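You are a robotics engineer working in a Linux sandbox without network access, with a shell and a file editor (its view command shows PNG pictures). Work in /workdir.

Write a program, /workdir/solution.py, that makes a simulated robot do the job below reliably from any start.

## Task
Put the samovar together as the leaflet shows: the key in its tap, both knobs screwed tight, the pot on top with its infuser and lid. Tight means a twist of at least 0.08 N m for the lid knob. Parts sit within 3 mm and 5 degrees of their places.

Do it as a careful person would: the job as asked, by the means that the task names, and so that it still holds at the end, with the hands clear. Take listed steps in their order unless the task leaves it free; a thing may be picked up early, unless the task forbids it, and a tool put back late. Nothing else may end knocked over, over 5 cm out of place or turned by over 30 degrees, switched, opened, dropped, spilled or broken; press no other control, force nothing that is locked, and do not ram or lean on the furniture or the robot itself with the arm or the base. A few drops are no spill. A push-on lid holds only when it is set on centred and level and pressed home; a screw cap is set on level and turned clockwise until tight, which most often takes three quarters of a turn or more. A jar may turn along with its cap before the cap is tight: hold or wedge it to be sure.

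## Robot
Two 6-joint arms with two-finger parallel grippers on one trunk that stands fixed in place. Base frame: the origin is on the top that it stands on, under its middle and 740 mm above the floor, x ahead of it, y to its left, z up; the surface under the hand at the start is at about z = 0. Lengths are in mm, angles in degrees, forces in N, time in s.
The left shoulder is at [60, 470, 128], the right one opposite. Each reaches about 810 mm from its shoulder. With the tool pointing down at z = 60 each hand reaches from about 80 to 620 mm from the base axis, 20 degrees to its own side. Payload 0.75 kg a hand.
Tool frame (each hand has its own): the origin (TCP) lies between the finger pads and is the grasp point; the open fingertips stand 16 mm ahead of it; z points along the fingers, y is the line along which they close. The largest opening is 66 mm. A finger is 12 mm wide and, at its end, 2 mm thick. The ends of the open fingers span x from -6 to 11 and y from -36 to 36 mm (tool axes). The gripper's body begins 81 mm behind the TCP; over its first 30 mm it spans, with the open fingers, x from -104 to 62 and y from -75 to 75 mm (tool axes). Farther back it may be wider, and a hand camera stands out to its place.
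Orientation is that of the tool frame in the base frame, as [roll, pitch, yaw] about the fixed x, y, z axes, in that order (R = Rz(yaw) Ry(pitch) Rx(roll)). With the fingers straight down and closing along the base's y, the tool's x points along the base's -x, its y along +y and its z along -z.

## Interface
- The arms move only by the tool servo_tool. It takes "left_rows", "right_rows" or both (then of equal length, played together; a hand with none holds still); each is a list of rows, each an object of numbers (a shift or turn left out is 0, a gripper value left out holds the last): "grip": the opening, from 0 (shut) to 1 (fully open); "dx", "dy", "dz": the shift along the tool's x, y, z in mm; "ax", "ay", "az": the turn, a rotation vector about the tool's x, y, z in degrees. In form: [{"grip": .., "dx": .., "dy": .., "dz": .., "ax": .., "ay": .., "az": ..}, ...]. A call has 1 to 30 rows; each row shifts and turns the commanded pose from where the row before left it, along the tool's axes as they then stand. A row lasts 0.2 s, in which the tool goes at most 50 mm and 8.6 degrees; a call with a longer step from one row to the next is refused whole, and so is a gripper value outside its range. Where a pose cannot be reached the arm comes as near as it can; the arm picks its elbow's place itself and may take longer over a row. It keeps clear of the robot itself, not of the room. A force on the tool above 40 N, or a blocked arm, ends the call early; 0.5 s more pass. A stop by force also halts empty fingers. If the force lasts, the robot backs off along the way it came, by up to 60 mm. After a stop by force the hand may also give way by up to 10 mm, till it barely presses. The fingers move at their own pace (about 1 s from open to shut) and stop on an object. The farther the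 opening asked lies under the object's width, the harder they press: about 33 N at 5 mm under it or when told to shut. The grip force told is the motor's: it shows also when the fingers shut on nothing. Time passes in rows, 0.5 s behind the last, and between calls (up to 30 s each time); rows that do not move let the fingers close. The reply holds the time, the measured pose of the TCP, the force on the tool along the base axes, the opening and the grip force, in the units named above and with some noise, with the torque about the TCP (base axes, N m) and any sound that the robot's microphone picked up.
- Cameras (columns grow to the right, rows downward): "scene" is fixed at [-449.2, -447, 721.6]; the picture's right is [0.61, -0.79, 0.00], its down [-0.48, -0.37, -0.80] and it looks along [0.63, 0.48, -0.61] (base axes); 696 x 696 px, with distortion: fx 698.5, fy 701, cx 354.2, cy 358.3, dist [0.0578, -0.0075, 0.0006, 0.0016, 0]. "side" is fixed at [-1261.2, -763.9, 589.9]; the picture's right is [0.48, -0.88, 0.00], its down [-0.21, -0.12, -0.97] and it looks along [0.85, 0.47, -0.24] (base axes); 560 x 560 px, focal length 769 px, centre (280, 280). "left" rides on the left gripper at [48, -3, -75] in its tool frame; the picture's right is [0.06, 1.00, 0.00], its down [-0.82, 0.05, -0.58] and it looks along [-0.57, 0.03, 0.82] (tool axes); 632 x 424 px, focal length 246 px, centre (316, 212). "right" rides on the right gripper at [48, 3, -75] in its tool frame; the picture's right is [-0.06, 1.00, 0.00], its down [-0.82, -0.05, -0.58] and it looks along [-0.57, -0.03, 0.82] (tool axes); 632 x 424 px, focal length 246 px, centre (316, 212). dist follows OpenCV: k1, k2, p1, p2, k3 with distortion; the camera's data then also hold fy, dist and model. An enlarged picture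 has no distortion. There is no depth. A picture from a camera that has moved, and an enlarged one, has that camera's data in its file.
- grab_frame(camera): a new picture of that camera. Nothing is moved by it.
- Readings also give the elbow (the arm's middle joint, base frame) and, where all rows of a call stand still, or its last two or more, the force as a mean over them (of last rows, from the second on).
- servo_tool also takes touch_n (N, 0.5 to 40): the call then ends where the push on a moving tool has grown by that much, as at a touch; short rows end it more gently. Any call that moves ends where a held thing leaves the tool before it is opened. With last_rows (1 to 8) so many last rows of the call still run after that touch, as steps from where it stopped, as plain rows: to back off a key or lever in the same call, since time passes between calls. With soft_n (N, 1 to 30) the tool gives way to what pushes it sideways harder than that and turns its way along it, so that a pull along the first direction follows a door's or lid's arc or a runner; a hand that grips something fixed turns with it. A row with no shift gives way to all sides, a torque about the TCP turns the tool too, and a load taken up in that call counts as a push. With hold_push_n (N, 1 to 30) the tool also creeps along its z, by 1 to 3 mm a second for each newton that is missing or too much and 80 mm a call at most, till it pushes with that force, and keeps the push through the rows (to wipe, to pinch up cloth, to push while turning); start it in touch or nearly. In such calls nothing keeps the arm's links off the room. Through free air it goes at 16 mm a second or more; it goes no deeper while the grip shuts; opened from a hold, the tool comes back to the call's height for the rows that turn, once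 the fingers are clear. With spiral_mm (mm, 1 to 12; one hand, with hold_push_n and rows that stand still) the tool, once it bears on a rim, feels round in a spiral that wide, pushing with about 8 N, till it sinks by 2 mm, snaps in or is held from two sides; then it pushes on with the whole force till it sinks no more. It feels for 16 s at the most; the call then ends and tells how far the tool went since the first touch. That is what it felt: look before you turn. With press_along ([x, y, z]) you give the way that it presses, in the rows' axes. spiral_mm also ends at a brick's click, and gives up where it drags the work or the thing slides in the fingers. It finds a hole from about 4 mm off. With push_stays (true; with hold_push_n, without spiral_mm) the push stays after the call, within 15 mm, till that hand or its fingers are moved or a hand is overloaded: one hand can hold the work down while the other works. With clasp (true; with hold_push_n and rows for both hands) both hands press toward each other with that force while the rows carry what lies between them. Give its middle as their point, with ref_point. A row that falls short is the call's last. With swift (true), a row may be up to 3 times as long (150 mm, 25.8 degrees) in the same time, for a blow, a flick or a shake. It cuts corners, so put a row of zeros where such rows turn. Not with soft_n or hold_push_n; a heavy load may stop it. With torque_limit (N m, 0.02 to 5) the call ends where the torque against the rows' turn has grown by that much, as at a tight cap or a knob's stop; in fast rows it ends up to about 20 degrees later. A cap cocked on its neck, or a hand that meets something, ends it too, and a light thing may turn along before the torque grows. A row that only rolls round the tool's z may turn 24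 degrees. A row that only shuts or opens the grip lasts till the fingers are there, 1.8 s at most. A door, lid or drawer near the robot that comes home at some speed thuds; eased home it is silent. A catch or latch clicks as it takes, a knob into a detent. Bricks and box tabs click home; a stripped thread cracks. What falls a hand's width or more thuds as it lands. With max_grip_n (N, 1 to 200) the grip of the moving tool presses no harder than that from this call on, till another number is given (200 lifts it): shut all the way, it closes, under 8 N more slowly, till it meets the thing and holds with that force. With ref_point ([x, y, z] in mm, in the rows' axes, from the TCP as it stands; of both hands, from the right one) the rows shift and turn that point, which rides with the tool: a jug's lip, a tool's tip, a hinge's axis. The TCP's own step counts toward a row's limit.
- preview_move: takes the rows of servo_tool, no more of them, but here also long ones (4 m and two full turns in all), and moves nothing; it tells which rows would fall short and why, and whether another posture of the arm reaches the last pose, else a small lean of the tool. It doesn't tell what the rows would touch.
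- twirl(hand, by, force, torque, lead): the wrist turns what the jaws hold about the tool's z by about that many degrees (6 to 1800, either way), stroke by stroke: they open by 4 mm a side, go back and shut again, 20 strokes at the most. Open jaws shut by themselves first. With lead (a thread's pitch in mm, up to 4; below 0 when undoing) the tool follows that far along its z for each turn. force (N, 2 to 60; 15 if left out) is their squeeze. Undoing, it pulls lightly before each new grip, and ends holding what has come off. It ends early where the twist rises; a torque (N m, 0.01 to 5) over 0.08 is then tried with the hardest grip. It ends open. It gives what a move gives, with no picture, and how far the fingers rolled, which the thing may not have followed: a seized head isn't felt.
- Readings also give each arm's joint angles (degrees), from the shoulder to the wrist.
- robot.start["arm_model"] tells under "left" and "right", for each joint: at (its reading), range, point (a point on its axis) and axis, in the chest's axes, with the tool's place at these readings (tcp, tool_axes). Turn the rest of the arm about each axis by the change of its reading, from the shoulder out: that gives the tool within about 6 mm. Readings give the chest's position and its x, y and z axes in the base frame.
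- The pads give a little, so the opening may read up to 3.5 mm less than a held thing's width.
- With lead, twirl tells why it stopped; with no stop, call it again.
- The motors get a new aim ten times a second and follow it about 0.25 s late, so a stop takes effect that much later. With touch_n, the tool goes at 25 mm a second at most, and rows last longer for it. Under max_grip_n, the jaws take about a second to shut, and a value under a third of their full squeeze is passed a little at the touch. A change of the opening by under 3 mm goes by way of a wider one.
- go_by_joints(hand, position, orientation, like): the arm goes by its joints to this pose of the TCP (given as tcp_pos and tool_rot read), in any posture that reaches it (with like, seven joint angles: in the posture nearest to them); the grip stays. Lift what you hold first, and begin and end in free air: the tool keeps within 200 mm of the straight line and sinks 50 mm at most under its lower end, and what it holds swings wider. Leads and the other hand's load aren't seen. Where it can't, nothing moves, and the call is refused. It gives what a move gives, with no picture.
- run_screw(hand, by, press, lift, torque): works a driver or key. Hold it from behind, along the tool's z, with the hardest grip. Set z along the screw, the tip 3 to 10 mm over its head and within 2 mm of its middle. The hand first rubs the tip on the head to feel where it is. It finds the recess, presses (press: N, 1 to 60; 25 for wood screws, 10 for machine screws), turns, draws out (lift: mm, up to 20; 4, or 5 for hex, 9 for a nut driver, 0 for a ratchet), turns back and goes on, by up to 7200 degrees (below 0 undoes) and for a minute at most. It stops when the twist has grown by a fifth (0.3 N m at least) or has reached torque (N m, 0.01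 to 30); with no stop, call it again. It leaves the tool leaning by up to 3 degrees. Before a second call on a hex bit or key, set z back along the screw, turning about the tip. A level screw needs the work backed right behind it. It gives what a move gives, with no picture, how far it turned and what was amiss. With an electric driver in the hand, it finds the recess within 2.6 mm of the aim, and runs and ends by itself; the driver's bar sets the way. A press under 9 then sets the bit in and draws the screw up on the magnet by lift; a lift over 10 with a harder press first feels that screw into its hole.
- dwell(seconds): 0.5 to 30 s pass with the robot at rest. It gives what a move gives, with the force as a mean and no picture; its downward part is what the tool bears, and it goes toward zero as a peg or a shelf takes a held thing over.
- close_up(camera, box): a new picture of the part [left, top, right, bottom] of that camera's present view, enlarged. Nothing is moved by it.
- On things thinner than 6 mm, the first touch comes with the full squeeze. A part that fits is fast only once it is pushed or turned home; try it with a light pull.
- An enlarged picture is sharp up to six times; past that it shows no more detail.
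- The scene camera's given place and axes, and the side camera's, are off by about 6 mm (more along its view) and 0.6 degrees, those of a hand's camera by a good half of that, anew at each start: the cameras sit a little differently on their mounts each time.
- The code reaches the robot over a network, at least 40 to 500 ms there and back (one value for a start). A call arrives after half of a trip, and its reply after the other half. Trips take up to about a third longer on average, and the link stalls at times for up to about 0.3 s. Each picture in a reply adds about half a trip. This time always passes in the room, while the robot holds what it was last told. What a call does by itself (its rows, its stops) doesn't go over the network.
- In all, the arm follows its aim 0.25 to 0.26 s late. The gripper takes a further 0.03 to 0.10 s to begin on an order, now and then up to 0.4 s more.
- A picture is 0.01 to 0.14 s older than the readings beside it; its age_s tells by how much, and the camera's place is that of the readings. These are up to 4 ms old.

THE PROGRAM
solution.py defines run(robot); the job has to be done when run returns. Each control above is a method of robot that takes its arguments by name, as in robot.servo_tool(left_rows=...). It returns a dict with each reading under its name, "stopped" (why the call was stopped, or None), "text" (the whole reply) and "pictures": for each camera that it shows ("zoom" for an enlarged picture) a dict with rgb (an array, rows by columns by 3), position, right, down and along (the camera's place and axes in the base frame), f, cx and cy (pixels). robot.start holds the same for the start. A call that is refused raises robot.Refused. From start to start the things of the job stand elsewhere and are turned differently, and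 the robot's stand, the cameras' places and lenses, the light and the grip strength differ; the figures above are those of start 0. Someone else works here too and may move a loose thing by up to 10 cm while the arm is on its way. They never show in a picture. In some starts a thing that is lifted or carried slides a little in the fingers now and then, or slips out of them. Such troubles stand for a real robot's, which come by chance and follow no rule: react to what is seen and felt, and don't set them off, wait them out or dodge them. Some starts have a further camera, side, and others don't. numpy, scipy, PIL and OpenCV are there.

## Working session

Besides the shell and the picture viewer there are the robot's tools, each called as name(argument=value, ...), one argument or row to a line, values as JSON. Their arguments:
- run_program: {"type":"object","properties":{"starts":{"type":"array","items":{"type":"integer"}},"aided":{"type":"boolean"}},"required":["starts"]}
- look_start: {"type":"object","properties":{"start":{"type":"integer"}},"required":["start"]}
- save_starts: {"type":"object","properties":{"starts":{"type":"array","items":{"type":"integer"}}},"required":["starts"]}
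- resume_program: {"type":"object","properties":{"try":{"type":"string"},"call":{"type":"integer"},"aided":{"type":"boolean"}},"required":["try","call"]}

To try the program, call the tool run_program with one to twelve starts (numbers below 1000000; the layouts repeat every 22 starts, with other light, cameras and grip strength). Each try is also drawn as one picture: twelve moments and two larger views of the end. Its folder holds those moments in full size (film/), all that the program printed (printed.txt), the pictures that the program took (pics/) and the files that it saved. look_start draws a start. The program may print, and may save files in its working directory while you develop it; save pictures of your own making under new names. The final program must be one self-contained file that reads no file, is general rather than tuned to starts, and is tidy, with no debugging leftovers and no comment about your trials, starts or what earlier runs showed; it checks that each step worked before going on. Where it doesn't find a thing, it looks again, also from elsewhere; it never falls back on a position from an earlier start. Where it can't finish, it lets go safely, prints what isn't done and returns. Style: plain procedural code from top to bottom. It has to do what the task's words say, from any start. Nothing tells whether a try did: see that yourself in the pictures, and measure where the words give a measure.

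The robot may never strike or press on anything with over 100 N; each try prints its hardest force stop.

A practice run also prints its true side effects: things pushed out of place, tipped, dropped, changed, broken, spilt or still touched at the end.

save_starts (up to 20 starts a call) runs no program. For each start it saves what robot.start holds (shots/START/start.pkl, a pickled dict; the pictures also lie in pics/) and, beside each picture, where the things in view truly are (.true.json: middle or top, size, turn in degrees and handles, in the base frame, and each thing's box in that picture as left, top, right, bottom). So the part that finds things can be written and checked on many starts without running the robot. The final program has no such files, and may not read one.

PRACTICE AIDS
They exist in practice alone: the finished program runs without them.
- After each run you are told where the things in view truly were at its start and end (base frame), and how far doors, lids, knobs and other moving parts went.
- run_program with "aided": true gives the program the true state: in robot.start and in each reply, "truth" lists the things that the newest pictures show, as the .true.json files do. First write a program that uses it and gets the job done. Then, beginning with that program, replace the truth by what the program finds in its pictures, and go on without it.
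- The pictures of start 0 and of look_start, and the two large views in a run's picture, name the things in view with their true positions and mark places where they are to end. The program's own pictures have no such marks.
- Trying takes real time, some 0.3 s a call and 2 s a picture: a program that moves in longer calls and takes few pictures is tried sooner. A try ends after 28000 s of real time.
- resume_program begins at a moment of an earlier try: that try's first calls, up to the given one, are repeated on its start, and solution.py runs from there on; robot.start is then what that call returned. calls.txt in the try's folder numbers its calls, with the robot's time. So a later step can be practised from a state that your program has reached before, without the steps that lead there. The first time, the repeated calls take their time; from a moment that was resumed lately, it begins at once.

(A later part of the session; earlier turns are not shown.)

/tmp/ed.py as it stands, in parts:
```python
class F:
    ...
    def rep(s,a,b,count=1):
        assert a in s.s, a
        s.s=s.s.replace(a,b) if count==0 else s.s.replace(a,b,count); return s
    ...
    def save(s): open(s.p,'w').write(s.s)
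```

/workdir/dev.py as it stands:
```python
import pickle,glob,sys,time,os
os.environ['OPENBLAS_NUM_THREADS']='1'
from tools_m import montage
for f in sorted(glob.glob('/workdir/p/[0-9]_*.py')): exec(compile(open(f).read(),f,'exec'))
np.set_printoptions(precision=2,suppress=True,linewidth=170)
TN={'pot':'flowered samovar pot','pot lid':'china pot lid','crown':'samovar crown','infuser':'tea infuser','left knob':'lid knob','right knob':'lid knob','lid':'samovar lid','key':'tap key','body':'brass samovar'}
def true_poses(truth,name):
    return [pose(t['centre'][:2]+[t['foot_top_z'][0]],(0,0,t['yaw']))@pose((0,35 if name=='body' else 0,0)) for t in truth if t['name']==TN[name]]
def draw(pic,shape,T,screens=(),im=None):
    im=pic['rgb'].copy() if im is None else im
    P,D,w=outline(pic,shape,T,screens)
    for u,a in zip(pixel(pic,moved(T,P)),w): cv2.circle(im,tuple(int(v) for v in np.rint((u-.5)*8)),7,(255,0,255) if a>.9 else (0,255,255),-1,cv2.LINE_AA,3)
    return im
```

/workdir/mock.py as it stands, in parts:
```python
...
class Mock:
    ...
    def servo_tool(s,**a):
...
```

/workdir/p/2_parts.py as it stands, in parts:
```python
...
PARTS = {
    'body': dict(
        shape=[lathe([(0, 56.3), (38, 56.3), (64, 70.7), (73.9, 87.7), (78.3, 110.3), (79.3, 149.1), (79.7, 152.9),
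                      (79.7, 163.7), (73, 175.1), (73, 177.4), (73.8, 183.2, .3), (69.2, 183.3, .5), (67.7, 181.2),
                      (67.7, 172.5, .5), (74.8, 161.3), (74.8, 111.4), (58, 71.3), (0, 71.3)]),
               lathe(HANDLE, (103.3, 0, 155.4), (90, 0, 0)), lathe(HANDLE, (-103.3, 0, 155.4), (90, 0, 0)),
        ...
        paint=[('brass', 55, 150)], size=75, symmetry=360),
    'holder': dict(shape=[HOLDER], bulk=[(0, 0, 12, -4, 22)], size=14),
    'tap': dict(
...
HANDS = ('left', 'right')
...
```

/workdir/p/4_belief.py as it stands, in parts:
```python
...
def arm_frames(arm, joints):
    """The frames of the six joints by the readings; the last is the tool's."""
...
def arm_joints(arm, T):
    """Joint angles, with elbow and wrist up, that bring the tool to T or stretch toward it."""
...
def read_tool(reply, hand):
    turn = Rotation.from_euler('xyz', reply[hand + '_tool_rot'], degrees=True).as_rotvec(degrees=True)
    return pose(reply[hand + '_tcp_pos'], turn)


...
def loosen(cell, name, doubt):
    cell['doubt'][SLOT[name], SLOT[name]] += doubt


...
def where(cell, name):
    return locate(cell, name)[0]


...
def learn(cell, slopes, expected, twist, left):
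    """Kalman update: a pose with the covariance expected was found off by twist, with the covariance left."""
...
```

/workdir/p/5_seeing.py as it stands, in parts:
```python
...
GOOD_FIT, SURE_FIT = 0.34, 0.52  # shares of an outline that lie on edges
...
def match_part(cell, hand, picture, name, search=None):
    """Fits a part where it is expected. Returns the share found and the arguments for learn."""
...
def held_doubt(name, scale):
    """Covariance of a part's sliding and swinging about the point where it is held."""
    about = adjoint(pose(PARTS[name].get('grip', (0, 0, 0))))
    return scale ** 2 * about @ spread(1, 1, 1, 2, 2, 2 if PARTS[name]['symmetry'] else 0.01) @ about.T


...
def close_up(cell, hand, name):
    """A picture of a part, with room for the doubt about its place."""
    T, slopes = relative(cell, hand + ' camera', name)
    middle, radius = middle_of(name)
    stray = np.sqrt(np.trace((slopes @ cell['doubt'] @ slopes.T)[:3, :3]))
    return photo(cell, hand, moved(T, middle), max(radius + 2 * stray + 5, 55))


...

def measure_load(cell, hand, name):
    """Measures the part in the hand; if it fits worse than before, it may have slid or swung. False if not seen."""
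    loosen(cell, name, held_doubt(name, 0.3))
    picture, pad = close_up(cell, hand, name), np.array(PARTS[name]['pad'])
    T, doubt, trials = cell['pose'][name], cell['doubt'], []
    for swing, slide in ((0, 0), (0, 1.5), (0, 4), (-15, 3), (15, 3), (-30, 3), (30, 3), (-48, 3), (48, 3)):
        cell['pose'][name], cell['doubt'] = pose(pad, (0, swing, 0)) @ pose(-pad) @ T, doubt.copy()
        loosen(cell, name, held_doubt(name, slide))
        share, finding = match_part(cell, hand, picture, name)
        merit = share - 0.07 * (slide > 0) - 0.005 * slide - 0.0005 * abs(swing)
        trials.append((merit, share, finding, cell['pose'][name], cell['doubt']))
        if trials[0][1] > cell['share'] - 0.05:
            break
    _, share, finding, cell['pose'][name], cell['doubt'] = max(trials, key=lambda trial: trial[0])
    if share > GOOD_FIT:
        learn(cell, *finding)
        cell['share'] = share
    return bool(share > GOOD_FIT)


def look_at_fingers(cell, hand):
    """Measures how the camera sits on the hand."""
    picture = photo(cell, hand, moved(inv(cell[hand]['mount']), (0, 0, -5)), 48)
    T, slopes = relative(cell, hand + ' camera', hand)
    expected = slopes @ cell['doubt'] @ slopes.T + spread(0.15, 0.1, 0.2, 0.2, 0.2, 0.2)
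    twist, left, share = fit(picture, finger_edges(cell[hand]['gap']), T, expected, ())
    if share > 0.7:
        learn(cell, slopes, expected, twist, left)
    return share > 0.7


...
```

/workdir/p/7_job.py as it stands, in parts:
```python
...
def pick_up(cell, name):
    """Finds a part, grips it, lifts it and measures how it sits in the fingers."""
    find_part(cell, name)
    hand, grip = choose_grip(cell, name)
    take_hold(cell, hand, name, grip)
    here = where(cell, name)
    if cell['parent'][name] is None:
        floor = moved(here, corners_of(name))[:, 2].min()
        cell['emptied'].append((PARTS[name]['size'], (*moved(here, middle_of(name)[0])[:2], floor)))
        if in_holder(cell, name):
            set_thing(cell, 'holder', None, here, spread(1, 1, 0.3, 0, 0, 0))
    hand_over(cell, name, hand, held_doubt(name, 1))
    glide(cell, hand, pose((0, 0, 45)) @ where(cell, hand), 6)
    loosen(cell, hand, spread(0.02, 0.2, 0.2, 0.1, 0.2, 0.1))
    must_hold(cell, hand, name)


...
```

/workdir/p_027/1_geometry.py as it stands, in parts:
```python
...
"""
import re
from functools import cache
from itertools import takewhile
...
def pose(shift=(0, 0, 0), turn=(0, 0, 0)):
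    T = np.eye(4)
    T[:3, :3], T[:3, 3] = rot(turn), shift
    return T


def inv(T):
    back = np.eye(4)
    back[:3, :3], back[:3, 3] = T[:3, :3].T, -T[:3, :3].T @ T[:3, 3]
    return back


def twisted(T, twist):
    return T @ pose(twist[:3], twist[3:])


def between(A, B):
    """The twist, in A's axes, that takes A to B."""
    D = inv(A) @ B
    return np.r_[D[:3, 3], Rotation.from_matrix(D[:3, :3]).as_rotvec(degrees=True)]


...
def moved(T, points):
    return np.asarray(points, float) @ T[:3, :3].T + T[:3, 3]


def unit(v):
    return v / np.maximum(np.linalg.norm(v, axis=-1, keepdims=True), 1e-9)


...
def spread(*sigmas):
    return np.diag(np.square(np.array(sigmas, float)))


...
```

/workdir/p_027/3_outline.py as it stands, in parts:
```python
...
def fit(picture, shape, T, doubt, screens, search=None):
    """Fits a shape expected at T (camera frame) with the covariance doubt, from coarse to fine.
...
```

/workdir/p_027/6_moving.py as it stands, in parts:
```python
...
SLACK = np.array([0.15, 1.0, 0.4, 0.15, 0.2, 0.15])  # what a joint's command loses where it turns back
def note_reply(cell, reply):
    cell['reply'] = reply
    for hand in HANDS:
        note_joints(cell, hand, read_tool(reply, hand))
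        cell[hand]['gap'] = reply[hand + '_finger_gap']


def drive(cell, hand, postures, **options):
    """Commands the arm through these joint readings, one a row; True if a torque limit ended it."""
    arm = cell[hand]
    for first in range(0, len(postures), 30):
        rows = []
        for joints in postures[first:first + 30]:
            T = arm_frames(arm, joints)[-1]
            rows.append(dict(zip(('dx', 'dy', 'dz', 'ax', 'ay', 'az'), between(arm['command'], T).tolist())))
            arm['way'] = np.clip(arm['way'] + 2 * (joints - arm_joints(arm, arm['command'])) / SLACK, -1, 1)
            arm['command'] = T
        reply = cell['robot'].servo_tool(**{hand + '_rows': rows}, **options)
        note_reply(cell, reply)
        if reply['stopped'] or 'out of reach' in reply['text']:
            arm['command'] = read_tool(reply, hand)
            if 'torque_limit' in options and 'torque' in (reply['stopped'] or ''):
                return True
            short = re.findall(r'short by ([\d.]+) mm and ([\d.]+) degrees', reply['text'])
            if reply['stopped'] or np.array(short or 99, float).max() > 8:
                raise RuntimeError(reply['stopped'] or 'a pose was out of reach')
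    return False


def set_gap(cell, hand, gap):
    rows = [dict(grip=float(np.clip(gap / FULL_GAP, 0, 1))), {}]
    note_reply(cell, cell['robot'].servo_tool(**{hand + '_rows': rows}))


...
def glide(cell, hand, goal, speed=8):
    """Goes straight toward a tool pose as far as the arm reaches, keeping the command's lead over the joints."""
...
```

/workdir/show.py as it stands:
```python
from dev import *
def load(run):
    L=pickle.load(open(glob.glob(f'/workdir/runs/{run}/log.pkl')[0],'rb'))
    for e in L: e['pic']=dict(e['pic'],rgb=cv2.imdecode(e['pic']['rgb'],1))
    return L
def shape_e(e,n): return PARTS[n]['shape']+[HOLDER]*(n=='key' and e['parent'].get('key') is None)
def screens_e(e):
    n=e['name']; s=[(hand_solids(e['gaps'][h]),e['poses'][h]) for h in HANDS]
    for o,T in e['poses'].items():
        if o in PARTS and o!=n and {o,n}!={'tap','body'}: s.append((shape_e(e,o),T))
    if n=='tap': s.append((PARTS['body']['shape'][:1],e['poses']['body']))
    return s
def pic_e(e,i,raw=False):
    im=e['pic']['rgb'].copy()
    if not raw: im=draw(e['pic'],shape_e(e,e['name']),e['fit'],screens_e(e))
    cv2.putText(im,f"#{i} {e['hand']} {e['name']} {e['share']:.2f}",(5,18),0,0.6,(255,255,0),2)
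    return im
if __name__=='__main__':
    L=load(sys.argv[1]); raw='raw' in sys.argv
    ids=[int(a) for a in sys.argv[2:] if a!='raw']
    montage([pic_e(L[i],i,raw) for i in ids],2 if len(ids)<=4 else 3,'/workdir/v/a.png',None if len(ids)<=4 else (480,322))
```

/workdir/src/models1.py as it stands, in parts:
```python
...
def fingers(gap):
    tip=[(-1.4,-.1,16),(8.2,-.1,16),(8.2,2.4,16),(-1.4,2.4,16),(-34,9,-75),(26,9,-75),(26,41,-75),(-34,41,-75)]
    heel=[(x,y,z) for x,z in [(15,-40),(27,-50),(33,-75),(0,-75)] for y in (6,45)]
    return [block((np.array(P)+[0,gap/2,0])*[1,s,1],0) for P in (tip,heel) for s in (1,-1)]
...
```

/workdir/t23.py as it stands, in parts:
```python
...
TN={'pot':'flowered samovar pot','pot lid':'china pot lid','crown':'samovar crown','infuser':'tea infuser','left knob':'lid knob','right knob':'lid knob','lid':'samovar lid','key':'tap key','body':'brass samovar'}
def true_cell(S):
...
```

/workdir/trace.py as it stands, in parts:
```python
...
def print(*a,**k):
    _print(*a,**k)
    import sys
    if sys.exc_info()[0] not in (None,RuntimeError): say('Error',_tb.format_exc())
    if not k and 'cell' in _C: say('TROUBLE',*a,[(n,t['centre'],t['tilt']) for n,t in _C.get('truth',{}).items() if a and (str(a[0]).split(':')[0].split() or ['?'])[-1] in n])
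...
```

View /workdir/v/a.png

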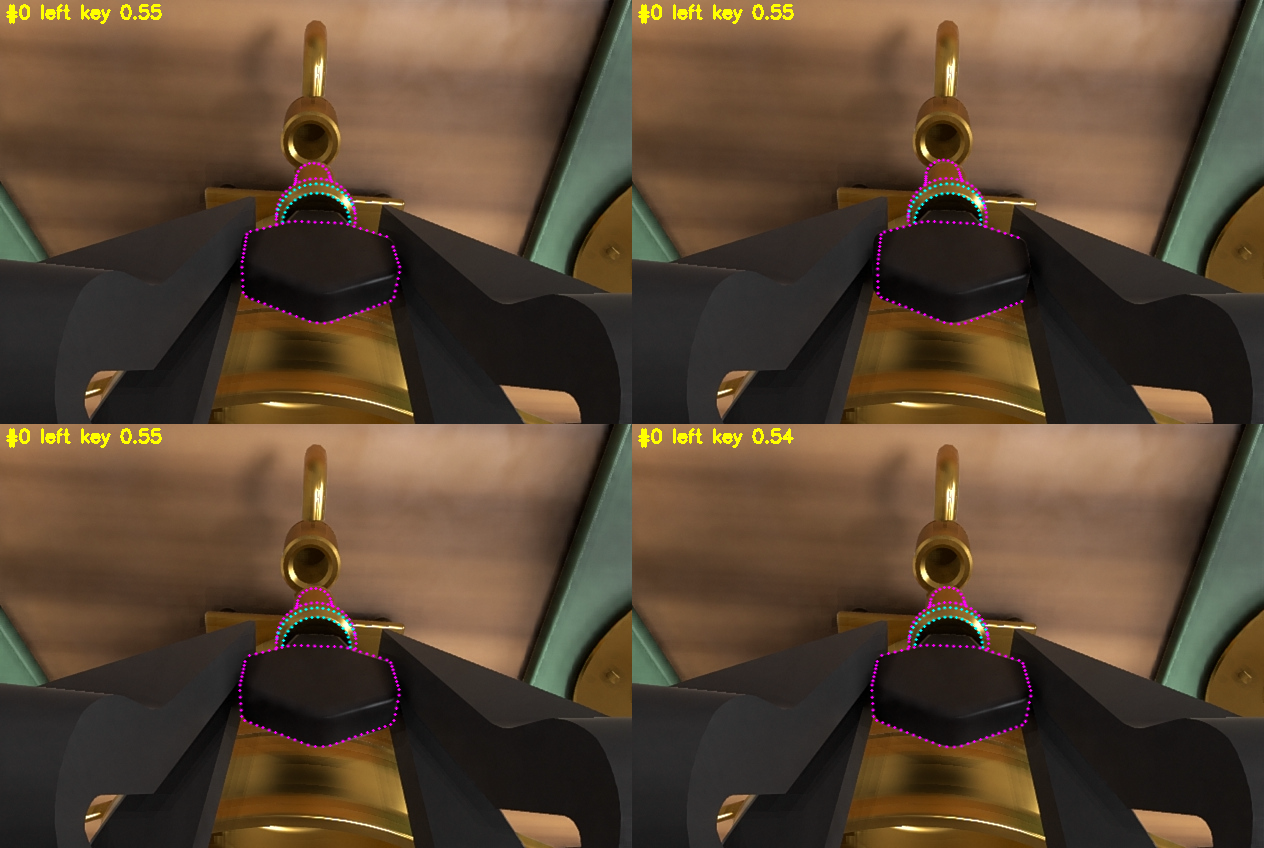

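```bash
cd /workdir && cat > t33.py <<'E'
from show import *
import itertools,os
np.set_printoptions(precision=1,suppress=True)
for run in sys.argv[1:]:
    try: L=load(run+'/')
    except Exception: continue
    last=None; prev={}
    for i,e in enumerate(L):
        n=e['name']
        if e['parent'].get(n)!=e['hand'] or e['pid']==last: continue
        last=e['pid']
        best=max(x['share'] for x in L[i:i+10] if x['pid']==last and x['name']==n)
        if e['share']<prev.get(n,0.68)-0.12:
            H=e['poses'][e['hand']]; P0=inv(H)@e['T']; pad=np.array(PARTS[n]['pad']); res=[]
            for dx,dz,sw in list(itertools.product((-12,-6,0,6,12),(-12,-6,0,6,12),(0,)))+[(0,0,s) for s in (-48,-30,-15,15,30,48)]:
                P=pose((dx,0,dz))@pose(pad,(0,sw,0))@pose(-pad)@P0
                tw,left,sh=fit(e['pic'],PARTS[n]['shape'],H@P,e['expected']+held_doubt(n,2.5),screens_e(e))
                F=twisted(P,tw); g=moved(inv(P0),pad)
                res.append((sh,(dx,dz,sw),moved(F,g)-pad,Rotation.from_matrix(F[:3,:3]@P0[:3,:3].T).as_rotvec(degrees=True)))
            res.sort(key=lambda r:-r[0]); r=res[0]
            print(run,i,n,f"{e['share']:.2f} online {best:.2f} -> {r[0]:.2f}",*r[1:],'hits',sum(x[0]>r[0]-.03 for x in res),'up in tool',(inv(H)@e['view'])[:3,2],flush=True)
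        prev[n]=best
E
(python t33.py $(ls runs | grep -E "^02[3457]_") > /tmp/s1.txt 2>&1 &) ; python t33.py $(ls runs | grep -E "^02[689]_") > /tmp/s2.txt 2>&1; sleep 30; cat /tmp/s1.txt /tmp/s2.txt | cut -c1-170 | head -90
```

```text
023_start0 204 crown 0.46 online 0.47 -> 0.47 (6, 0, 0) [ 0.1  0.1 -0.5] [ 0.5 -0.3 -0.1] hits 17 up in tool [-0.2 -0.  -1. ]
023_start8 52 lid 0.24 online 0.25 -> 0.57 (0, 0, -30) [ 3.  -0.  -2.1] [  1.6 -37.9  -5.9] hits 1 up in tool [ 0.  0. -1.]
027_start13 40 key 0.56 online 0.57 -> 0.58 (0, 6, 0) [-2.  -0.4  2.5] [-1.8  2.5 -0.5] hits 5 up in tool [-0. -0. -1.]
027_start13 58 lid 0.53 online 0.53 -> 0.54 (6, 0, 0) [-0.5  0.4  0.6] [-0.1 -0.4  0.3] hits 12 up in tool [-0.1 -0.  -1. ]
027_start13 182 crown 0.45 online 0.49 -> 0.49 (-6, -6, 0) [-1.4 -0.2 -0.6] [-0.5  0.4  0.2] hits 14 up in tool [-0.4 -0.  -0.9]
027_start16 142 right knob 0.54 online 0.56 -> 0.64 (0, 12, 0) [ 1.2 -0.5  1.6] [-0.2  5.7 -0.4] hits 1 up in tool [ 0.7 -0.  -0.7]
027_start21 152 crown 0.54 online 0.54 -> 0.54 (-12, 0, 0) [ 0.5 -0.1 -0.3] [-0.3 -0.2 -0. ] hits 17 up in tool [-0.3 -0.  -1. ]
027_start22 165 crown 0.52 online 0.52 -> 0.52 (0, 0, 15) [-1.   0.4 -0.3] [ 0.9 -0.4 -0.4] hits 15 up in tool [-0.3 -0.  -0.9]
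027_start24 200 crown 0.53 online 0.53 -> 0.53 (6, -12, 0) [-1.1  0.1  0.1] [ 1.1 -0.6 -0.3] hits 15 up in tool [-0.3 -0.  -0.9]
027_start27 171 crown 0.52 online 0.52 -> 0.52 (12, 6, 0) [ 0.2 -0.6 -0.3] [-0.7 -0.4  0.2] hits 17 up in tool [-0.3 -0.  -1. ]
027_start28 45 key 0.52 online 0.54 -> 0.55 (0, 0, -15) [ 0.5  0.4 -0.7] [ 0.9 -2.4 -0.1] hits 7 up in tool [-0.  0. -1.]
027_start28 131 right knob 0.52 online 0.66 -> 0.67 (0, 6, 0) [-0.1  0.3  0.7] [ -2.9 -12.9  -1.9] hits 7 up in tool [ 0.5  0.  -0.9]
027_start28 177 crown 0.52 online 0.52 -> 0.52 (-6, -6, 0) [-0.6  0.3  0.6] [-1.1 -0.   0.3] hits 13 up in tool [-0.3  0.  -1. ]
027_start29 180 crown 0.55 online 0.55 -> 0.55 (-6, 0, 0) [-0.1  0.3  0.2] [-0.1 -0.3 -0. ] hits 16 up in tool [-0.2 -0.  -1. ]
027_start30 160 crown 0.52 online 0.53 -> 0.53 (6, 6, 0) [-0.5  0.9 -0.5] [-0.1 -0.2  0.1] hits 17 up in tool [-0.3 -0.  -1. ]
027_start31 158 crown 0.51 online 0.52 -> 0.52 (0, 0, 15) [0.5 0.5 0.5] [ 0.1 -0.1  0. ] hits 16 up in tool [-0.3 -0.  -1. ]
027_start31 226 pot 0.25 online 0.46 -> 0.48 (0, 0, 48) [ 0.5 -0.3  1.7] [-3.7 47.6 -4.8] hits 1 up in tool [-0.5 -0.1 -0.8]
027_start31 284 infuser 0.40 online 0.58 -> 0.59 (6, -6, 0) [ 7.1 -0.2 -7.9] [ 0.6 -3.2 -0.4] hits 7 up in tool [-0.5 -0.  -0.8]
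027_start33 159 crown 0.54 online 0.54 -> 0.54 (0, 6, 0) [-0.4 -1.2  0.1] [-1.  -0.2  0.3] hits 14 up in tool [-0.4  0.  -0.9]
027_start33 168 crown 0.28 online 0.51 -> 0.51 (-6, 0, 0) [ 0.4 -0.1  0.6] [ 0.1 -6.7  0.1] hits 11 up in tool [-0.3 -0.  -0.9]
027_start36 182 crown 0.54 online 0.54 -> 0.54 (0, 6, 0) [0.1 0.1 0. ] [-0.2 -0.1  0. ] hits 16 up in tool [-0.3 -0.  -1. ]
026_start1 37 key 0.56 online 0.56 -> 0.59 (6, 0, 0) [ 0.4 -0.  -1. ] [ 0.4 -1.5 -0.4] hits 9 up in tool [ 0.  0. -1.]
026_start1 119 crown 0.53 online 0.53 -> 0.53 (6, -6, 0) [-0.2 -0.  -0. ] [ 0.3 -0.5  0. ] hits 15 up in tool [-0.2 -0.  -1. ]
026_start12 82 right knob 0.72 online 0.72 -> 0.78 (-6, 6, 0) [-0.4 -0.2  1.3] [0.4 4.8 0.3] hits 4 up in tool [ 0.6 -0.  -0.8]
026_start13 39 key 0.54 online 0.54 -> 0.57 (0, 0, 0) [-2.  -0.4  1.8] [-1.9  2.   0.1] hits 5 up in tool [ 0. -0. -1.]
026_start13 52 lid 0.54 online 0.54 -> 0.54 (6, 6, 0) [-0.7 -0.   0.5] [ 0.1 -0.5  0.3] hits 11 up in tool [-0.1 -0.  -1. ]
026_start13 100 right knob 0.45 online 0.47 -> 0.63 (0, 0, -48) [-0.6 -0.2  1.2] [ -0.2 -32.1  -0.5] hits 2 up in tool [ 0.5 -0.  -0.9]
026_start16 59 lid 0.35 online 0.55 -> 0.56 (6, 6, 0) [ 0.7 -0.   4.7] [-0.   0.1  0.1] hits 10 up in tool [-0.1  0.  -1. ]
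026_start17 139 crown 0.56 online 0.56 -> 0.56 (-6, 0, 0) [0.  0.3 0.5] [-0.5 -0.2  0.1] hits 16 up in tool [-0.2  0.  -1. ]
026_start18 41 key 0.51 online 0.55 -> 0.56 (0, 0, -15) [ 1.  -0.2 -1.8] [ 0.  -4.1 -0.4] hits 8 up in tool [ 0.  0. -1.]
026_start18 53 lid 0.53 online 0.53 -> 0.54 (0, 0, 0) [ 0.2 -0.2  0.4] [ 0.1 -0.4 -0.1] hits 10 up in tool [-0.2 -0.  -1. ]
026_start18 138 crown 0.48 online 0.48 -> 0.49 (0, 0, 15) [-0.9  0.5  0.8] [-0.5 -0.2  0.1] hits 16 up in tool [-0.3  0.  -1. ]
026_start20 42 key 0.51 online 0.54 -> 0.54 (0, 6, 0) [-1.4  0.1  2.5] [ 0.   1.9 -0.3] hits 11 up in tool [-0.  0. -1.]
026_start20 58 lid 0.54 online 0.54 -> 0.54 (0, 0, 15) [-0.  -0.2  0.6] [ 0.  -0.3  0. ] hits 10 up in tool [-0.2  0.  -1. ]
026_start20 147 crown 0.53 online 0.53 -> 0.55 (-6, -12, 0) [-0.2 -0.   0.5] [-0.6 -0.2  0.2] hits 16 up in tool [-0.2  0.  -1. ]
026_start3 57 lid 0.37 online 0.57 -> 0.58 (6, 0, 0) [0.7 0.  2.4] [0.4 2.2 1.4] hits 9 up in tool [-0.2  0.  -1. ]
026_start4 126 crown 0.50 online 0.50 -> 0.50 (-6, 6, 0) [-0.6  0.4  0.2] [-0.3 -0.3  0.1] hits 14 up in tool [-0.2  0.  -1. ]
026_start6 72 key 0.54 online 0.54 -> 0.56 (-6, 0, 0) [0.2 0.2 0.4] [1.  0.2 0.3] hits 9 up in tool [ 0.1  0.  -1. ]
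026_start6 162 crown 0.53 online 0.53 -> 0.54 (6, 12, 0) [ 0.7 -0.2  0.2] [-0.4  0.  -0. ] hits 17 up in tool [-0.1  0.  -1. ]
028_start16 72 lid 0.56 online 0.56 -> 0.56 (6, 0, 0) [ 0.9 -0.3 -0.6] [ 0.2 -0.4  0.2] hits 13 up in tool [-0.2  0.  -1. ]
028_start16 227 crown 0.49 online 0.49 -> 0.50 (6, 6, 0) [-0.3 -0.3  0.2] [ 1.1 -0.3 -0.5] hits 15 up in tool [-0.4 -0.  -0.9]
028_start22 205 crown 0.51 online 0.51 -> 0.51 (-6, 6, 0) [-0.1  0.1  0. ] [ 1.1 -0.4 -0.5] hits 15 up in tool [-0.3 -0.  -0.9]
028_start27 215 crown 0.54 online 0.54 -> 0.55 (-12, 0, 0) [-0.2  0.9 -0. ] [ 0.6 -0.4 -0.2] hits 13 up in tool [-0.3 -0.  -1. ]
028_start29 228 crown 0.54 online 0.54 -> 0.54 (-6, -12, 0) [-0.4 -0.4  0.4] [ 0.2 -0.3 -0.1] hits 15 up in tool [-0.3 -0.  -0.9]
028_start36 205 crown 0.56 online 0.56 -> 0.56 (0, -6, 0) [ 0.7 -0.3  0.3] [ 1.  -0.4 -0.3] hits 15 up in tool [-0.3  0.  -1. ]
029_start100 111 right knob 0.33 online 0.44 -> 0.81 (0, -6, 0) [  7.   -0.4 -13.1] [-2.6  4.8 -1.6] hits 4 up in tool [ 0.4 -0.1 -0.9]
029_start100 208 crown 0.54 online 0.54 -> 0.54 (6, -6, 0) [-1.4 -0.3  0.3] [-0.2 -0.4  0.1] hits 14 up in tool [-0.4  0.  -0.9]
029_start101 115 right knob 0.40 online 0.66 -> 0.65 (0, 0, -48) [-1.5 -0.2  2.6] [ -0.1 -51.2  -0.2] hits 1 up in tool [ 0.5  0.  -0.9]
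029_start101 208 crown 0.49 online 0.49 -> 0.50 (0, 0, 15) [-1.  -0.3  0.6] [ 0.2 -0.2 -0.1] hits 12 up in tool [-0.4 -0.  -0.9]
029_start102 42 key 0.52 online 0.54 -> 0.55 (0, 6, 0) [-2.   0.8  3. ] [1.  1.8 0.2] hits 8 up in tool [ 0.  0. -1.]
029_start102 232 crown 0.52 online 0.52 -> 0.53 (-6, -12, 0) [ 0.3 -0.2 -0.3] [ 0.  -0.2  0. ] hits 16 up in tool [-0.3  0.  -1. ]
029_start102 259 pot 0.55 online 0.58 -> 0.58 (0, 0, 0) [-1.6 -0.5  1.1] [ 0.1 -1.   0. ] hits 11 up in tool [-0.4  0.  -0.9]
029_start104 63 key 0.29 online 0.46 -> 0.54 (-6, -6, 0) [  0.3  -0.  -12.4] [ 0.2  1.9 -1.1] hits 5 up in tool [-0.  0. -1.]
029_start105 190 crown 0.53 online 0.54 -> 0.54 (0, 12, 0) [-0.6  0.8  0.2] [ 0.  -0.3 -0. ] hits 15 up in tool [-0.3 -0.  -0.9]
029_start105 231 pot 0.35 online 0.63 -> 0.65 (6, 0, 0) [4.  0.  5.1] [3.2 0.7 5. ] hits 8 up in tool [-0.5 -0.  -0.9]
029_start105 264 infuser 0.34 online 0.66 -> 0.67 (0, 0, 0) [-1.   0.3 -3.9] [-4.8 -2.6  4. ] hits 6 up in tool [-0.6 -0.  -0.8]
029_start106 37 key 0.54 online 0.55 -> 0.56 (0, 6, 0) [-1.6  0.1  3.4] [0.6 2.  0.1] hits 10 up in tool [ 0.  0. -1.]
029_start106 197 crown 0.55 online 0.55 -> 0.55 (0, 0, -15) [-0.8  0.1  0.7] [-1.2 -0.2  0.3] hits 16 up in tool [-0.3  0.  -0.9]
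029_start107 232 crown 0.51 online 0.52 -> 0.52 (6, 0, 0) [0.4 0.1 0.2] [ 0.4 -0.1 -0.1] hits 13 up in tool [-0.3 -0.  -1. ]
029_start108 185 crown 0.55 online 0.55 -> 0.56 (-6, -12, 0) [-0.5  0.3 -0.9] [-0.3 -0.   0.1] hits 13 up in tool [-0.3 -0.  -1. ]
029_start108 214 pot 0.43 online 0.44 -> 0.44 (0, -6, 0) [-0.2 -0.7  0.2] [ 0.9 -0.6  1.5] hits 7 up in tool [-0.5  0.  -0.9]
029_start108 239 infuser 0.50 online 0.51 -> 0.50 (0, 0, 15) [-0.7 -0.3  2.9] [-0.1  2.1  0. ] hits 8 up in tool [-0.6  0.  -0.8]
029_start108 326 pot lid 0.54 online 0.54 -> 0.53 (0, 0, -15) [-0.1 -0.   0.3] [ 0.1  0.5 -0. ] hits 10 up in tool [-0.5 -0.  -0.9]
029_start109 44 key 0.55 online 0.55 -> 0.55 (0, -6, 0) [-1.5  0.   2.5] [ 0.2  1.9 -0.7] hits 10 up in tool [-0.1  0.  -1. ]
029_start109 61 lid 0.55 online 0.55 -> 0.55 (6, 6, 0) [ 0.6 -0.6  0.1] [ 0.  -0.7 -0.1] hits 11 up in tool [-0.2 -0.  -1. ]
029_start109 222 crown 0.54 online 0.54 -> 0.54 (-6, 0, 0) [ 0.4 -0.2  0.4] [-0.6 -0.2  0.1] hits 14 up in tool [-0.2 -0.  -1. ]
029_start110 75 lid 0.52 online 0.61 -> 0.62 (0, 6, 0) [0.9 0.  1.3] [0.6 1.2 4.6] hits 9 up in tool [-0.2  0.  -1. ]
029_start110 216 crown 0.53 online 0.53 -> 0.54 (0, -12, 0) [-0.3  0.6  0.5] [ 1.  -0.2 -0.3] hits 15 up in tool [-0.3 -0.  -0.9]
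029_start111 38 key 0.54 online 0.56 -> 0.57 (6, -6, 0) [ 2.2 -0.5 -4.1] [-1.2 -4.9 -0.4] hits 11 up in tool [ 0.  0. -1.]
029_start111 200 crown 0.53 online 0.54 -> 0.54 (0, 0, -15) [-1.  -0.5  0.1] [ 0.3 -0.3 -0.1] hits 17 up in tool [-0.3 -0.  -1. ]
```

```bash
cd /workdir && for s in 100 101 102 103 104 105 106 107 108 109 110 111; do f=runs/029_start$s/trace.txt; echo "$s right-key seen $(awk '/SEAT key/{exit} /see right key/{n++} END{print n+0}' $f) unseen $(awk '/SEAT key/{exit} /unseen right key/{n++} END{print n+0}' $f) | $(grep -m1 'turn left key' $f | cut -c1-80) | $(awk '/turn left key/{getline; print; exit}' $f | cut -c1-60) | $(awk '/SEAT key/{exit} /lowered/{printf "%s ",$3}' $f)"; done; cat mock.py | head -120
```

```text
100 right-key seen 0 unseen 3 | [55] turn left key 0 joints [-81.1  28.6  72.8  -1.9  77.3 -81.7] | [57] travel left [124.3  30.3 183.6] miss [-0.5 -1.1 -0.8 -0 | -0.9 
101 right-key seen 0 unseen 3 | [57] turn left key 0 joints [-83.2  29.4  72.3   4.5  77.5 -84.1] | [59] travel left [123.9  27.5 183.2] miss [-1.1 -2.1 -0.3 -0 | -1.0 
102 right-key seen 0 unseen 3 | [61] turn left key 180 joints [-81.4  37.5  58.9  -1.6  87.2 -85. ] | [62] travel left [121.1  -8.2 183.6] miss [-2.3 -3.2  2.3 -0 | -1.9 
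103 right-key seen 0 unseen 3 | [88] turn left key 0 joints [-81.4  34.8  63.9  -2.5  81.4 -76.7] | [90] travel left [121.7   0.4 182.6] miss [-0.5 -0.4  0.9 -0 | -0.1 
104 right-key seen 0 unseen 12 | [98] turn left key 0 joints [-81.3  26.9  75.2  -1.   77.1 -79.6] | [100] travel left [124.7  41.5 182.4] miss [-0.5 -0.9  0.3 - | 10.8 7.1 5.4 5.8 5.3 3.1 
105 right-key seen 0 unseen 3 | [56] turn left key 0 joints [-78.4  34.9  63.3   0.2  81.2 -76.6] | [58] travel left [160.5   4.8 183.6] miss [-1.8 -0.9  1.7 -0 | -0.7 
106 right-key seen 0 unseen 3 | [59] turn left key 180 joints [-82.2  32.5  67.9   0.3  80.4 -85.9] | [60] travel left [122.7  19.5 181.4] miss [-1.  -2.5 -0.1 -0 | 1.0 
107 right-key seen 0 unseen 3 | [56] turn left key 180 joints [-79.9  37.9  58.7   0.2  83.7 -79.5] | [57] travel left [139.4  -6.4 183.5] miss [-1.  -1.5  3.3  0 | -0.8 
108 right-key seen 0 unseen 3 | [68] turn left key 0 joints [-79.7  37.5  59.2  -0.7  83.4  98.6] | [70] travel left [143.8  -9.  182.3] miss [ 2.   1.3  1.5  0 | 0.8 
109 right-key seen 0 unseen 3 | [70] turn left key 180 joints [-84.   33.6  65.    2.5  81.6 -87.3] | [71] travel left [123.3   9.  183.8] miss [-1.3 -1.9  1.6 -0 | -0.4 
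110 right-key seen 0 unseen 3 | [76] turn left key 180 joints [-81.2  31.3  68.3  -1.6  79.2  96.3] | [77] travel left [133.   14.4 183.1] miss [ 1.9  1.1 -8.  -1 | 0.7 
111 right-key seen 0 unseen 3 | [60] turn left key 180 joints [-80.6  36.2  61.3  -1.1  81.6 -83.5] | [61] travel left [138.4  -1.3 182.9] miss [-2.  -1.9  3.6 -0 | -0.8 
"""logic-only mock: perfect arm, fits from ground truth. usage: mock.py start [event:call_or_name ...]"""
import os,sys,pickle,glob,json,time
os.environ['OPENBLAS_NUM_THREADS']='1'
D=os.environ.get('MD','/tmp/mock'); os.makedirs(D,exist_ok=True); os.chdir(D)
exec(compile(open('/workdir/solution.py').read(),'solution.py','exec'))
TN={'pot':'flowered samovar pot','pot lid':'china pot lid','crown':'samovar crown','infuser':'tea infuser','left knob':'lid knob','right knob':'lid knob','lid':'samovar lid','key':'tap key','body':'brass samovar'}
S=int(sys.argv[1]); EV=[a.split(':') for a in sys.argv[2:]]
st=pickle.load(open(f'/workdir/shots/{S}/start.pkl','rb')); tr={}
for f in glob.glob(f'/workdir/shots/{S}/pics/*.true.json'):
    for t in json.load(open(f))['things']: tr[(t['name'],tuple(t['centre']))]=t
W={n:sorted([pose(t['centre'][:2]+[t['foot_top_z'][0]+.2*(n!='body')],(0,0,t['yaw']))@pose((0,35 if n=='body' else 0,0)) for t in tr.values() if t['name']==TN[n]],key=lambda T:T[1,3])[-1 if n=='left knob' else 0] for n in TN}
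def tw(n): return W['body']@pose(PARTS['tap']['seat']) if n=='tap' else W[n]
def seats(n):
    return [pose(moved(tw(PARTS[n]['support']),PARTS[m]['seat'])) for m in (['left knob','right knob'] if 'knob' in n else [n])]
class Mock:
    class Refused(Exception): pass
    def __init__(s):
        s.start=st; s.cmd={h:read_tool(st,h) for h in HANDS}; s.T=dict(s.cmd); s.gap=dict(left=66.2,right=66.2); s.held={}; s.t=0; s.turn={}; s.q={}; s.n=0; s.pics=0
        s.mount={h:inv(s.T[h])@read_camera(st['pictures'][h]) for h in HANDS}
    def reply(s,stopped=None,f=0,tq=0.04,still=True):
        r=dict(stopped=stopped,text='',pictures={})
        for h in HANDS:
            r[h+'_tcp_pos']=s.T[h][:3,3].tolist(); r[h+'_tool_rot']=Rotation.from_matrix(s.T[h][:3,:3]).as_euler('xyz',degrees=True).tolist()
            r[h+'_finger_gap']=s.gap[h]; r[h+'_gripper_force']=0; r[h+'_ft_force']=[0,0,f]; r[h+'_wrist_torque']=[0,0,tq]
            if still and not stopped: r[h+'_mean force']=[0,0,f]
        return r
    def pic(s,h):
        C=s.T[h]@s.mount[h]; s.pics+=1; s.cam=C
        return dict(st['pictures'][h],position=C[:3,3],right=C[:3,0],down=C[:3,1],along=C[:3,2],C=C)
    def grab_frame(s,camera): return dict(s.reply(),pictures={camera:s.pic(camera)})
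    def close_up(s,camera,box):
        assert 0<=box[0]<box[2]<=632 and 0<=box[1]<box[3]<=424,box
        return dict(stopped=None,text='',pictures={'zoom':s.pic(camera)})
    def dwell(s,seconds): return s.reply()
    def servo_tool(s,**a):
        h='left' if 'left_rows' in a else 'right'; rows=a[h+'_rows']; assert 1<=len(rows)<=30; f=0; tq=.04; s.t+=.6; s.n+=1
        for k,row in enumerate(rows):
            d=np.array([row.get(c,0) for c in ('dx','dy','dz','ax','ay','az')]); s.t+=.2
            if np.linalg.norm(d[:3])>50 or np.linalg.norm(d[3:])>(24 if abs(d[:5]).max()<1e-9 else 8.6): raise s.Refused(f'step {d}')
            s.cmd[h]=twisted(s.cmd[h],d); A=_C['cell'][h]; qc=arm_joints(A,s.cmd[h]); s.q[h]=np.clip(s.q.get(h,qc),qc-SLACK/2,qc+SLACK/2); s.T[h]=arm_frames(A,s.q[h])[-1]
            if 'grip' in row:
                g=row['grip']*66.3; s.t+=.6
                if h in s.held and g>s.gap[h]:
                    n=s.held.pop(h)[0]
                    if moved(W[n],corners_of(n))[:,2].min()<20:
                        l=lean(W[n]); m=moved(W[n],middle_of(n)[0]); az=np.degrees(np.arctan2(W[n][1,2],W[n][0,2]))+90
                        if l<max(PARTS[n]['rights'],5)+2: W[n]=pose((*W[n][:2,3],8.2 if n=='key' else 4.2),(0,0,heading(W[n])))
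                        else: W[n]=resting(n,pose(turn=(0,0,az))@pose(turn=(min(np.abs(PARTS[n]['lies']),key=lambda x:abs(x-l)),0,0)),(*m[:2],4.2),corners_of(n))
                    if n=='infuser' and W[n][2,3]>200: W[n][2,3]=seats(n)[0][2,3]
                if g<5 and h not in s.held:
                    for n in TN:
                        if n!='body':
                            p=moved(inv(W[n]),moved(s.T[h],PARTS[n]['pad'])); gp=PARTS[n]['grip']
                            if np.hypot(np.hypot(*p[:2])-abs(gp[1]),p[2]-gp[2])<(5 if lean(W[n])<20 else 50): s.held[h]=(n,inv(s.T[h])@W[n],W[n].copy())
                s.gap[h]=width_at(s.held[h][0],inv(s.held[h][1]))-1 if h in s.held else g
            if h in s.held:
                n,G,W0=s.held[h]; P=s.T[h]@G
                on=[Q for Q in seats(n) if np.linalg.norm(P[:2,3]-Q[:2,3])<3]
                if 'knob' in n and on and P[2,3]<on[0][2,3]+5 and abs(d[5])>.5:
                    s.turn[n]=s.turn.get(n,0)+d[5]; tq=.04+max(0,s.turn[n]-1440)*.02
                    if 'torque_limit' in a and tq>.11: s.turn[n]-=4; W['lid']=W['lid']@pose(turn=(0,0,-1)); return s.reply('the torque grew by the amount asked')
                if on:
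                    low=on[0][2,3]+(3*('knob' in n)+11*(n=='infuser'))*max(0,1-s.turn.get(n,0)/1440)
                    if P[2,3]<low or s.turn.get(n): f=(low-P[2,3])*2; up=pose((0,0,low-P[2,3])); P=up@P; s.T[h]=up@s.T[h]
                low=moved(P,corners_of(n))[:,2].min()
                if low<4.2: up=pose((0,0,4.2-low)); P=up@P; s.T[h]=up@s.T[h]; f=(4.2-low)*2
                W[n]=P
                for e in EV:
                    if (e[1]==n or e[1]=='knob' and 'knob' in n) and P[2,3]>W0[2,3]+70 and e[0] in('drop','side','flip','lose','slide'):
                        EV.remove(e)
                        if e[0]=='slide': s.held[h]=(n,pose((1,0,2),(0,5,0))@G,W0); break
                        del s.held[h]; s.gap[h]=0; r=PARTS[n]['size']
                        W[n]={'drop':pose((W0[0,3]+20,W0[1,3]-10*SIDE[h],4.2),(0,0,heading(W0)+30)),'lose':pose((0,0,-700)),
                              'side':resting(n,pose(turn=(0,0,float(e[3])))@pose(turn=(float(e[2]),0,0)),(*([float(x) for x in e[4:6]] or (W0[0,3]+30*(n=='key'),W0[1,3]-40*(n=='key'))),4.2),corners_of(n)) if e[0]=='side' else 0}[e[0]]
                        return s.reply('the held thing left the tool')
            for e in EV:
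                if e[0]=='move' and np.linalg.norm(s.T[h][:3,3]-W[e[1]][:3,3])<(260 if e[1]=='body' else 130) and (e[1]!='body' or h in s.held):
                    EV.remove(e); M=pose((float(e[2]),float(e[3]),0))
                    for n in TN:
                        if n==e[1] or (e[1]=='body' and W[n][2,3]>60 and n not in [x[0] for x in s.held.values()]): W[n]=M@W[n]
        return s.reply(None,f,tq,abs(d).max()<1e-6)
R=Mock()
def cands(shape): return [n for n in list(TN)+['tap'] if PARTS[n]['shape'][0] is shape[0]]
def fit(picture,shape,T,doubt,screens,search=None):
    if 'lines' in shape[0]: return np.zeros(6),doubt*.1,.9
    if shape[0] is HOLDER: return np.zeros(6),doubt,.7
    best=None
    for n in cands(shape):
        X=inv(picture['C'])@tw(n); sym=PARTS[n]['symmetry']
        k=np.arange(0,360,sym or 2); t=min((between(T,X@pose(turn=(0,0,a))) for a in k),key=lambda t:np.linalg.norm(t[3:]))
        if not sym: t[5]=0
        if best is None or np.linalg.norm(t[:3])<np.linalg.norm(best[:3]): best=t
    if np.linalg.norm(best[:3])>12 or np.linalg.norm(best[3:])>15: return np.zeros(6),doubt,.1
    Rm=np.linalg.inv(spread(.1,.1,.1,.1,.1,.1 if sym else 1e3)); left=np.linalg.inv(np.linalg.inv(doubt)+Rm)
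    return left@Rm@best,left,.7
def likely_poses(cell,hand,picture,name,squares):
    out=[]
    for n in cands(PARTS[name]['shape']):
        p=moved(inv(picture['C']),W[n][:3,3]) if 'C' in picture else None
        if p is None: return []
        if (lean(W[n])<10 or name in cell['lost']) and -5<W[n][2,3]<70 and in_view(picture,p[None],())[0] and np.linalg.norm(p)<250+3*PARTS[name]['size'] and all(np.linalg.norm(where(cell,o)[:3,3]-W[n][:3,3])>15 for o in parts_known(cell) if o!='holder'): out.append(W[n].copy() if lean(W[n])>10 else pose(W[n][:3,3]))
    return out
def likely_headings(cell,hand,picture,name,search): return [heading(W[name])]
def rest_on_floor(*a): pass
if os.path.exists('/workdir/mock_extra.py'): exec(open('/workdir/mock_extra.py').read())
if os.environ.get('ONLY'):
    n=EV[0][1].replace('knob','left knob'); order=[m for st_,m in STEPS if st_ is fit_part]; _pp=prepare
    STEPS[:]=[(fit_part,n)]
    def prepare(c):
        new='body' not in c['pose']; _pp(c)
        for m in order[:order.index(n)]*new:
            if 'knob' in m and 'knob' in n: continue
            k=min((k for k in TN if TN[k]==TN[m]),key=lambda k:np.linalg.norm(W[k][:3,3]-where(c,m)[:3,3]))
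            c['emptied'].append((PARTS[m]['size'],(*W[k][:2,3],4.2)))
            if m=='key': set_thing(c,'holder',None,where(c,m),np.eye(6))
            set_thing(c,m,PARTS[m]['support'],pose(PARTS[m]['seat']),np.eye(6)*.1); W[k]=tw(PARTS[m]['support'])@pose(PARTS[m]['seat'])
t=time.time(); run(R)
print('calls',R.n,'pics',R.pics,'sim',round(R.t),'cpu',round(time.time()-t),[n for n in W if n!='body' and min(np.linalg.norm(W[n][:3,3]-Q[:3,3]) for Q in seats(n))>3.5],EV)
```

```bash
cd /workdir && cp -r p p_029 && cat > e1.py <<'E'
from ed import F
F('p/1_geometry.py').rep("import re\n","").save()
F('p/2_parts.py').rep("bulk=[(0, 0, 12, -4, 22)], size=14),","bulk=[(0, 0, 12, -4, 22)], size=14, symmetry=0),").save()
f=F('p/5_seeing.py')
f.between("def measure_load(","def look_at_fingers(",'''def measure_load(cell, hand, name):
    """Measures the part in the hand; if it fits worse than before, it may have slid or swung. False if not seen."""
    loosen(cell, name, held_doubt(name, 0.3))
    picture, pad = close_up(cell, hand, name), np.array(PARTS[name]['pad'])
    T, doubt, up, trials = cell['pose'][name], cell['doubt'], where(cell, hand)[2, :3], []
    changes = [(pose(), 0), (pose(), 1.5), (pose(), 4)]
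    changes += [(pose(pad, (0, swing, 0)) @ pose(-pad), 3) for swing in (-15, 15, -30, 30, -48, 48)]
    changes += [(pose(rise * up + (aside, 0, 0)), 3) for rise in (-8, 0, 7, 12, 17) for aside in (-6, 0, 6)]
    for change, slide in changes:
        cell['pose'][name], cell['doubt'] = change @ T, doubt.copy()
        loosen(cell, name, held_doubt(name, slide))
        share, finding = match_part(cell, hand, picture, name)
        merit = share - 0.07 * (slide > 0) - 0.005 * slide - 0.0005 * np.linalg.norm(between(pose(), change))
        trials.append((merit, share, finding, cell['pose'][name], cell['doubt']))
        if trials[0][1] > cell['share'] - 0.05:
            break
    _, share, finding, cell['pose'][name], cell['doubt'] = max(trials, key=lambda trial: trial[0])
    if share > GOOD_FIT:
        learn(cell, *finding)
        cell['share'] = max(share, SURE_FIT + 0.02)
    return bool(share > GOOD_FIT)


''').save()
f=F('p/6_moving.py')
f.between("def drive(","def set_gap(",'''def drive(cell, hand, postures, **options):
    """Commands the arm through these joint readings, one a row; True if a torque limit ended it."""
    arm = cell[hand]
    for first in range(0, len(postures), 30):
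        rows, command = [], arm['command']
        for joints in postures[first:first + 30]:
            T = arm_frames(arm, joints)[-1]
            rows.append(dict(zip(('dx', 'dy', 'dz', 'ax', 'ay', 'az'), between(command, T).tolist())))
            arm['way'] = np.clip(arm['way'] + 2 * (joints - arm_joints(arm, command)) / SLACK, -1, 1)
            command = T
        reply = cell['robot'].servo_tool(**{hand + '_rows': rows}, **options)
        note_reply(cell, reply)
        arm['command'] = command
        if reply['stopped'] or 'out of reach' in reply['text']:
            arm['command'] = read_tool(reply, hand)
            if 'torque_limit' in options and 'torque' in (reply['stopped'] or ''):
                return True
            if reply['stopped'] or np.linalg.norm(between(arm['command'], arm_frames(arm, postures[-1])[-1])) > 15:
                raise RuntimeError(reply['stopped'] or 'a pose was out of reach')
            break
    return False


''').save()
f=F('p/7_job.py')
f.rep('''    glide(cell, hand, pose((0, 0, 45)) @ where(cell, hand), 6)
    loosen(cell, hand, spread(0.02''','''    outward = (where(cell, hand)[:3, 3] - cell[hand]['shoulder']) * (1, 1, 0)
    lift = unit(outward) * max(135 - np.linalg.norm(outward), 0) + (0, 0, 45)
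    glide(cell, hand, pose(lift) @ where(cell, hand), 6)
    loosen(cell, hand, spread(0.02''').rep('"""Finds a part, grips it, lifts it and measures how it sits in the fingers."""','"""Finds a part, grips it, lifts it, away from the shoulder if near it, and measures it in the fingers."""').save()
E
cat ed.py; PYTHONPATH=. python e1.py && ./build.sh && python - <<'E'
exec(open('/workdir/t23.py').read().split("if __name__")[0])
for S in range(22):
    c=true_cell(S)
    print(S,{n:round(min(np.hypot(*(where(c,n)[:2,3]-c[h]['shoulder'][:2])) for h in HANDS)) for n in TN if n!='body'})
E
```

```text
class F:
    def __init__(s,p): s.p=p; s.s=open(p).read()
    def rep(s,a,b,count=1):
        assert a in s.s, a
        s.s=s.s.replace(a,b) if count==0 else s.s.replace(a,b,count); return s
    def between(s,a,b,new):
        i=s.s.index(a); j=s.s.index(b,i); s.s=s.s[:i]+new+s.s[j:]; return s
    def save(s): open(s.p,'w').write(s.s)
0 {'pot': 297, 'pot lid': 198, 'crown': 185, 'infuser': 291, 'left knob': 142, 'right knob': 197, 'lid': 249, 'key': 255}
1 {'pot': 298, 'pot lid': 199, 'crown': 170, 'infuser': 278, 'left knob': 135, 'right knob': 187, 'lid': 266, 'key': 241}
2 {'pot': 294, 'pot lid': 196, 'crown': 195, 'infuser': 298, 'left knob': 135, 'right knob': 189, 'lid': 218, 'key': 251}
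3 {'pot': 299, 'pot lid': 201, 'crown': 195, 'infuser': 298, 'left knob': 137, 'right knob': 190, 'lid': 217, 'key': 253}
4 {'pot': 297, 'pot lid': 199, 'crown': 190, 'infuser': 294, 'left knob': 123, 'right knob': 177, 'lid': 212, 'key': 238}
5 {'pot': 272, 'pot lid': 173, 'crown': 174, 'infuser': 275, 'left knob': 143, 'right knob': 198, 'lid': 243, 'key': 259}
6 {'pot': 278, 'pot lid': 179, 'crown': 173, 'infuser': 276, 'left knob': 113, 'right knob': 167, 'lid': 232, 'key': 225}
7 {'pot': 287, 'pot lid': 192, 'crown': 201, 'infuser': 300, 'left knob': 153, 'right knob': 205, 'lid': 221, 'key': 267}
8 {'pot': 274, 'pot lid': 180, 'crown': 196, 'infuser': 292, 'left knob': 149, 'right knob': 203, 'lid': 260, 'key': 262}
9 {'pot': 277, 'pot lid': 177, 'crown': 163, 'infuser': 268, 'left knob': 144, 'right knob': 198, 'lid': 226, 'key': 260}
10 {'pot': 287, 'pot lid': 189, 'crown': 191, 'infuser': 292, 'left knob': 146, 'right knob': 200, 'lid': 249, 'key': 260}
11 {'pot': 277, 'pot lid': 179, 'crown': 182, 'infuser': 283, 'left knob': 136, 'right knob': 191, 'lid': 237, 'key': 251}
12 {'pot': 298, 'pot lid': 199, 'crown': 190, 'infuser': 295, 'left knob': 118, 'right knob': 173, 'lid': 223, 'key': 234}
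13 {'pot': 298, 'pot lid': 200, 'crown': 154, 'infuser': 262, 'left knob': 123, 'right knob': 176, 'lid': 207, 'key': 239}
14 {'pot': 294, 'pot lid': 194, 'crown': 173, 'infuser': 280, 'left knob': 146, 'right knob': 200, 'lid': 261, 'key': 258}
15 {'pot': 284, 'pot lid': 184, 'crown': 168, 'infuser': 273, 'left knob': 128, 'right knob': 183, 'lid': 232, 'key': 243}
16 {'pot': 287, 'pot lid': 188, 'crown': 153, 'infuser': 261, 'left knob': 120, 'right knob': 175, 'lid': 231, 'key': 236}
17 {'pot': 293, 'pot lid': 194, 'crown': 170, 'infuser': 277, 'left knob': 122, 'right knob': 177, 'lid': 233, 'key': 237}
18 {'pot': 298, 'pot lid': 199, 'crown': 191, 'infuser': 295, 'left knob': 129, 'right knob': 183, 'lid': 246, 'key': 241}
19 {'pot': 274, 'pot lid': 176, 'crown': 173, 'infuser': 275, 'left knob': 141, 'right knob': 195, 'lid': 256, 'key': 253}
20 {'pot': 275, 'pot lid': 175, 'crown': 155, 'infuser': 261, 'left knob': 131, 'right knob': 182, 'lid': 260, 'key': 237}
21 {'pot': 280, 'pot lid': 180, 'crown': 166, 'infuser': 271, 'left knob': 127, 'right knob': 182, 'lid': 242, 'key': 241}
```

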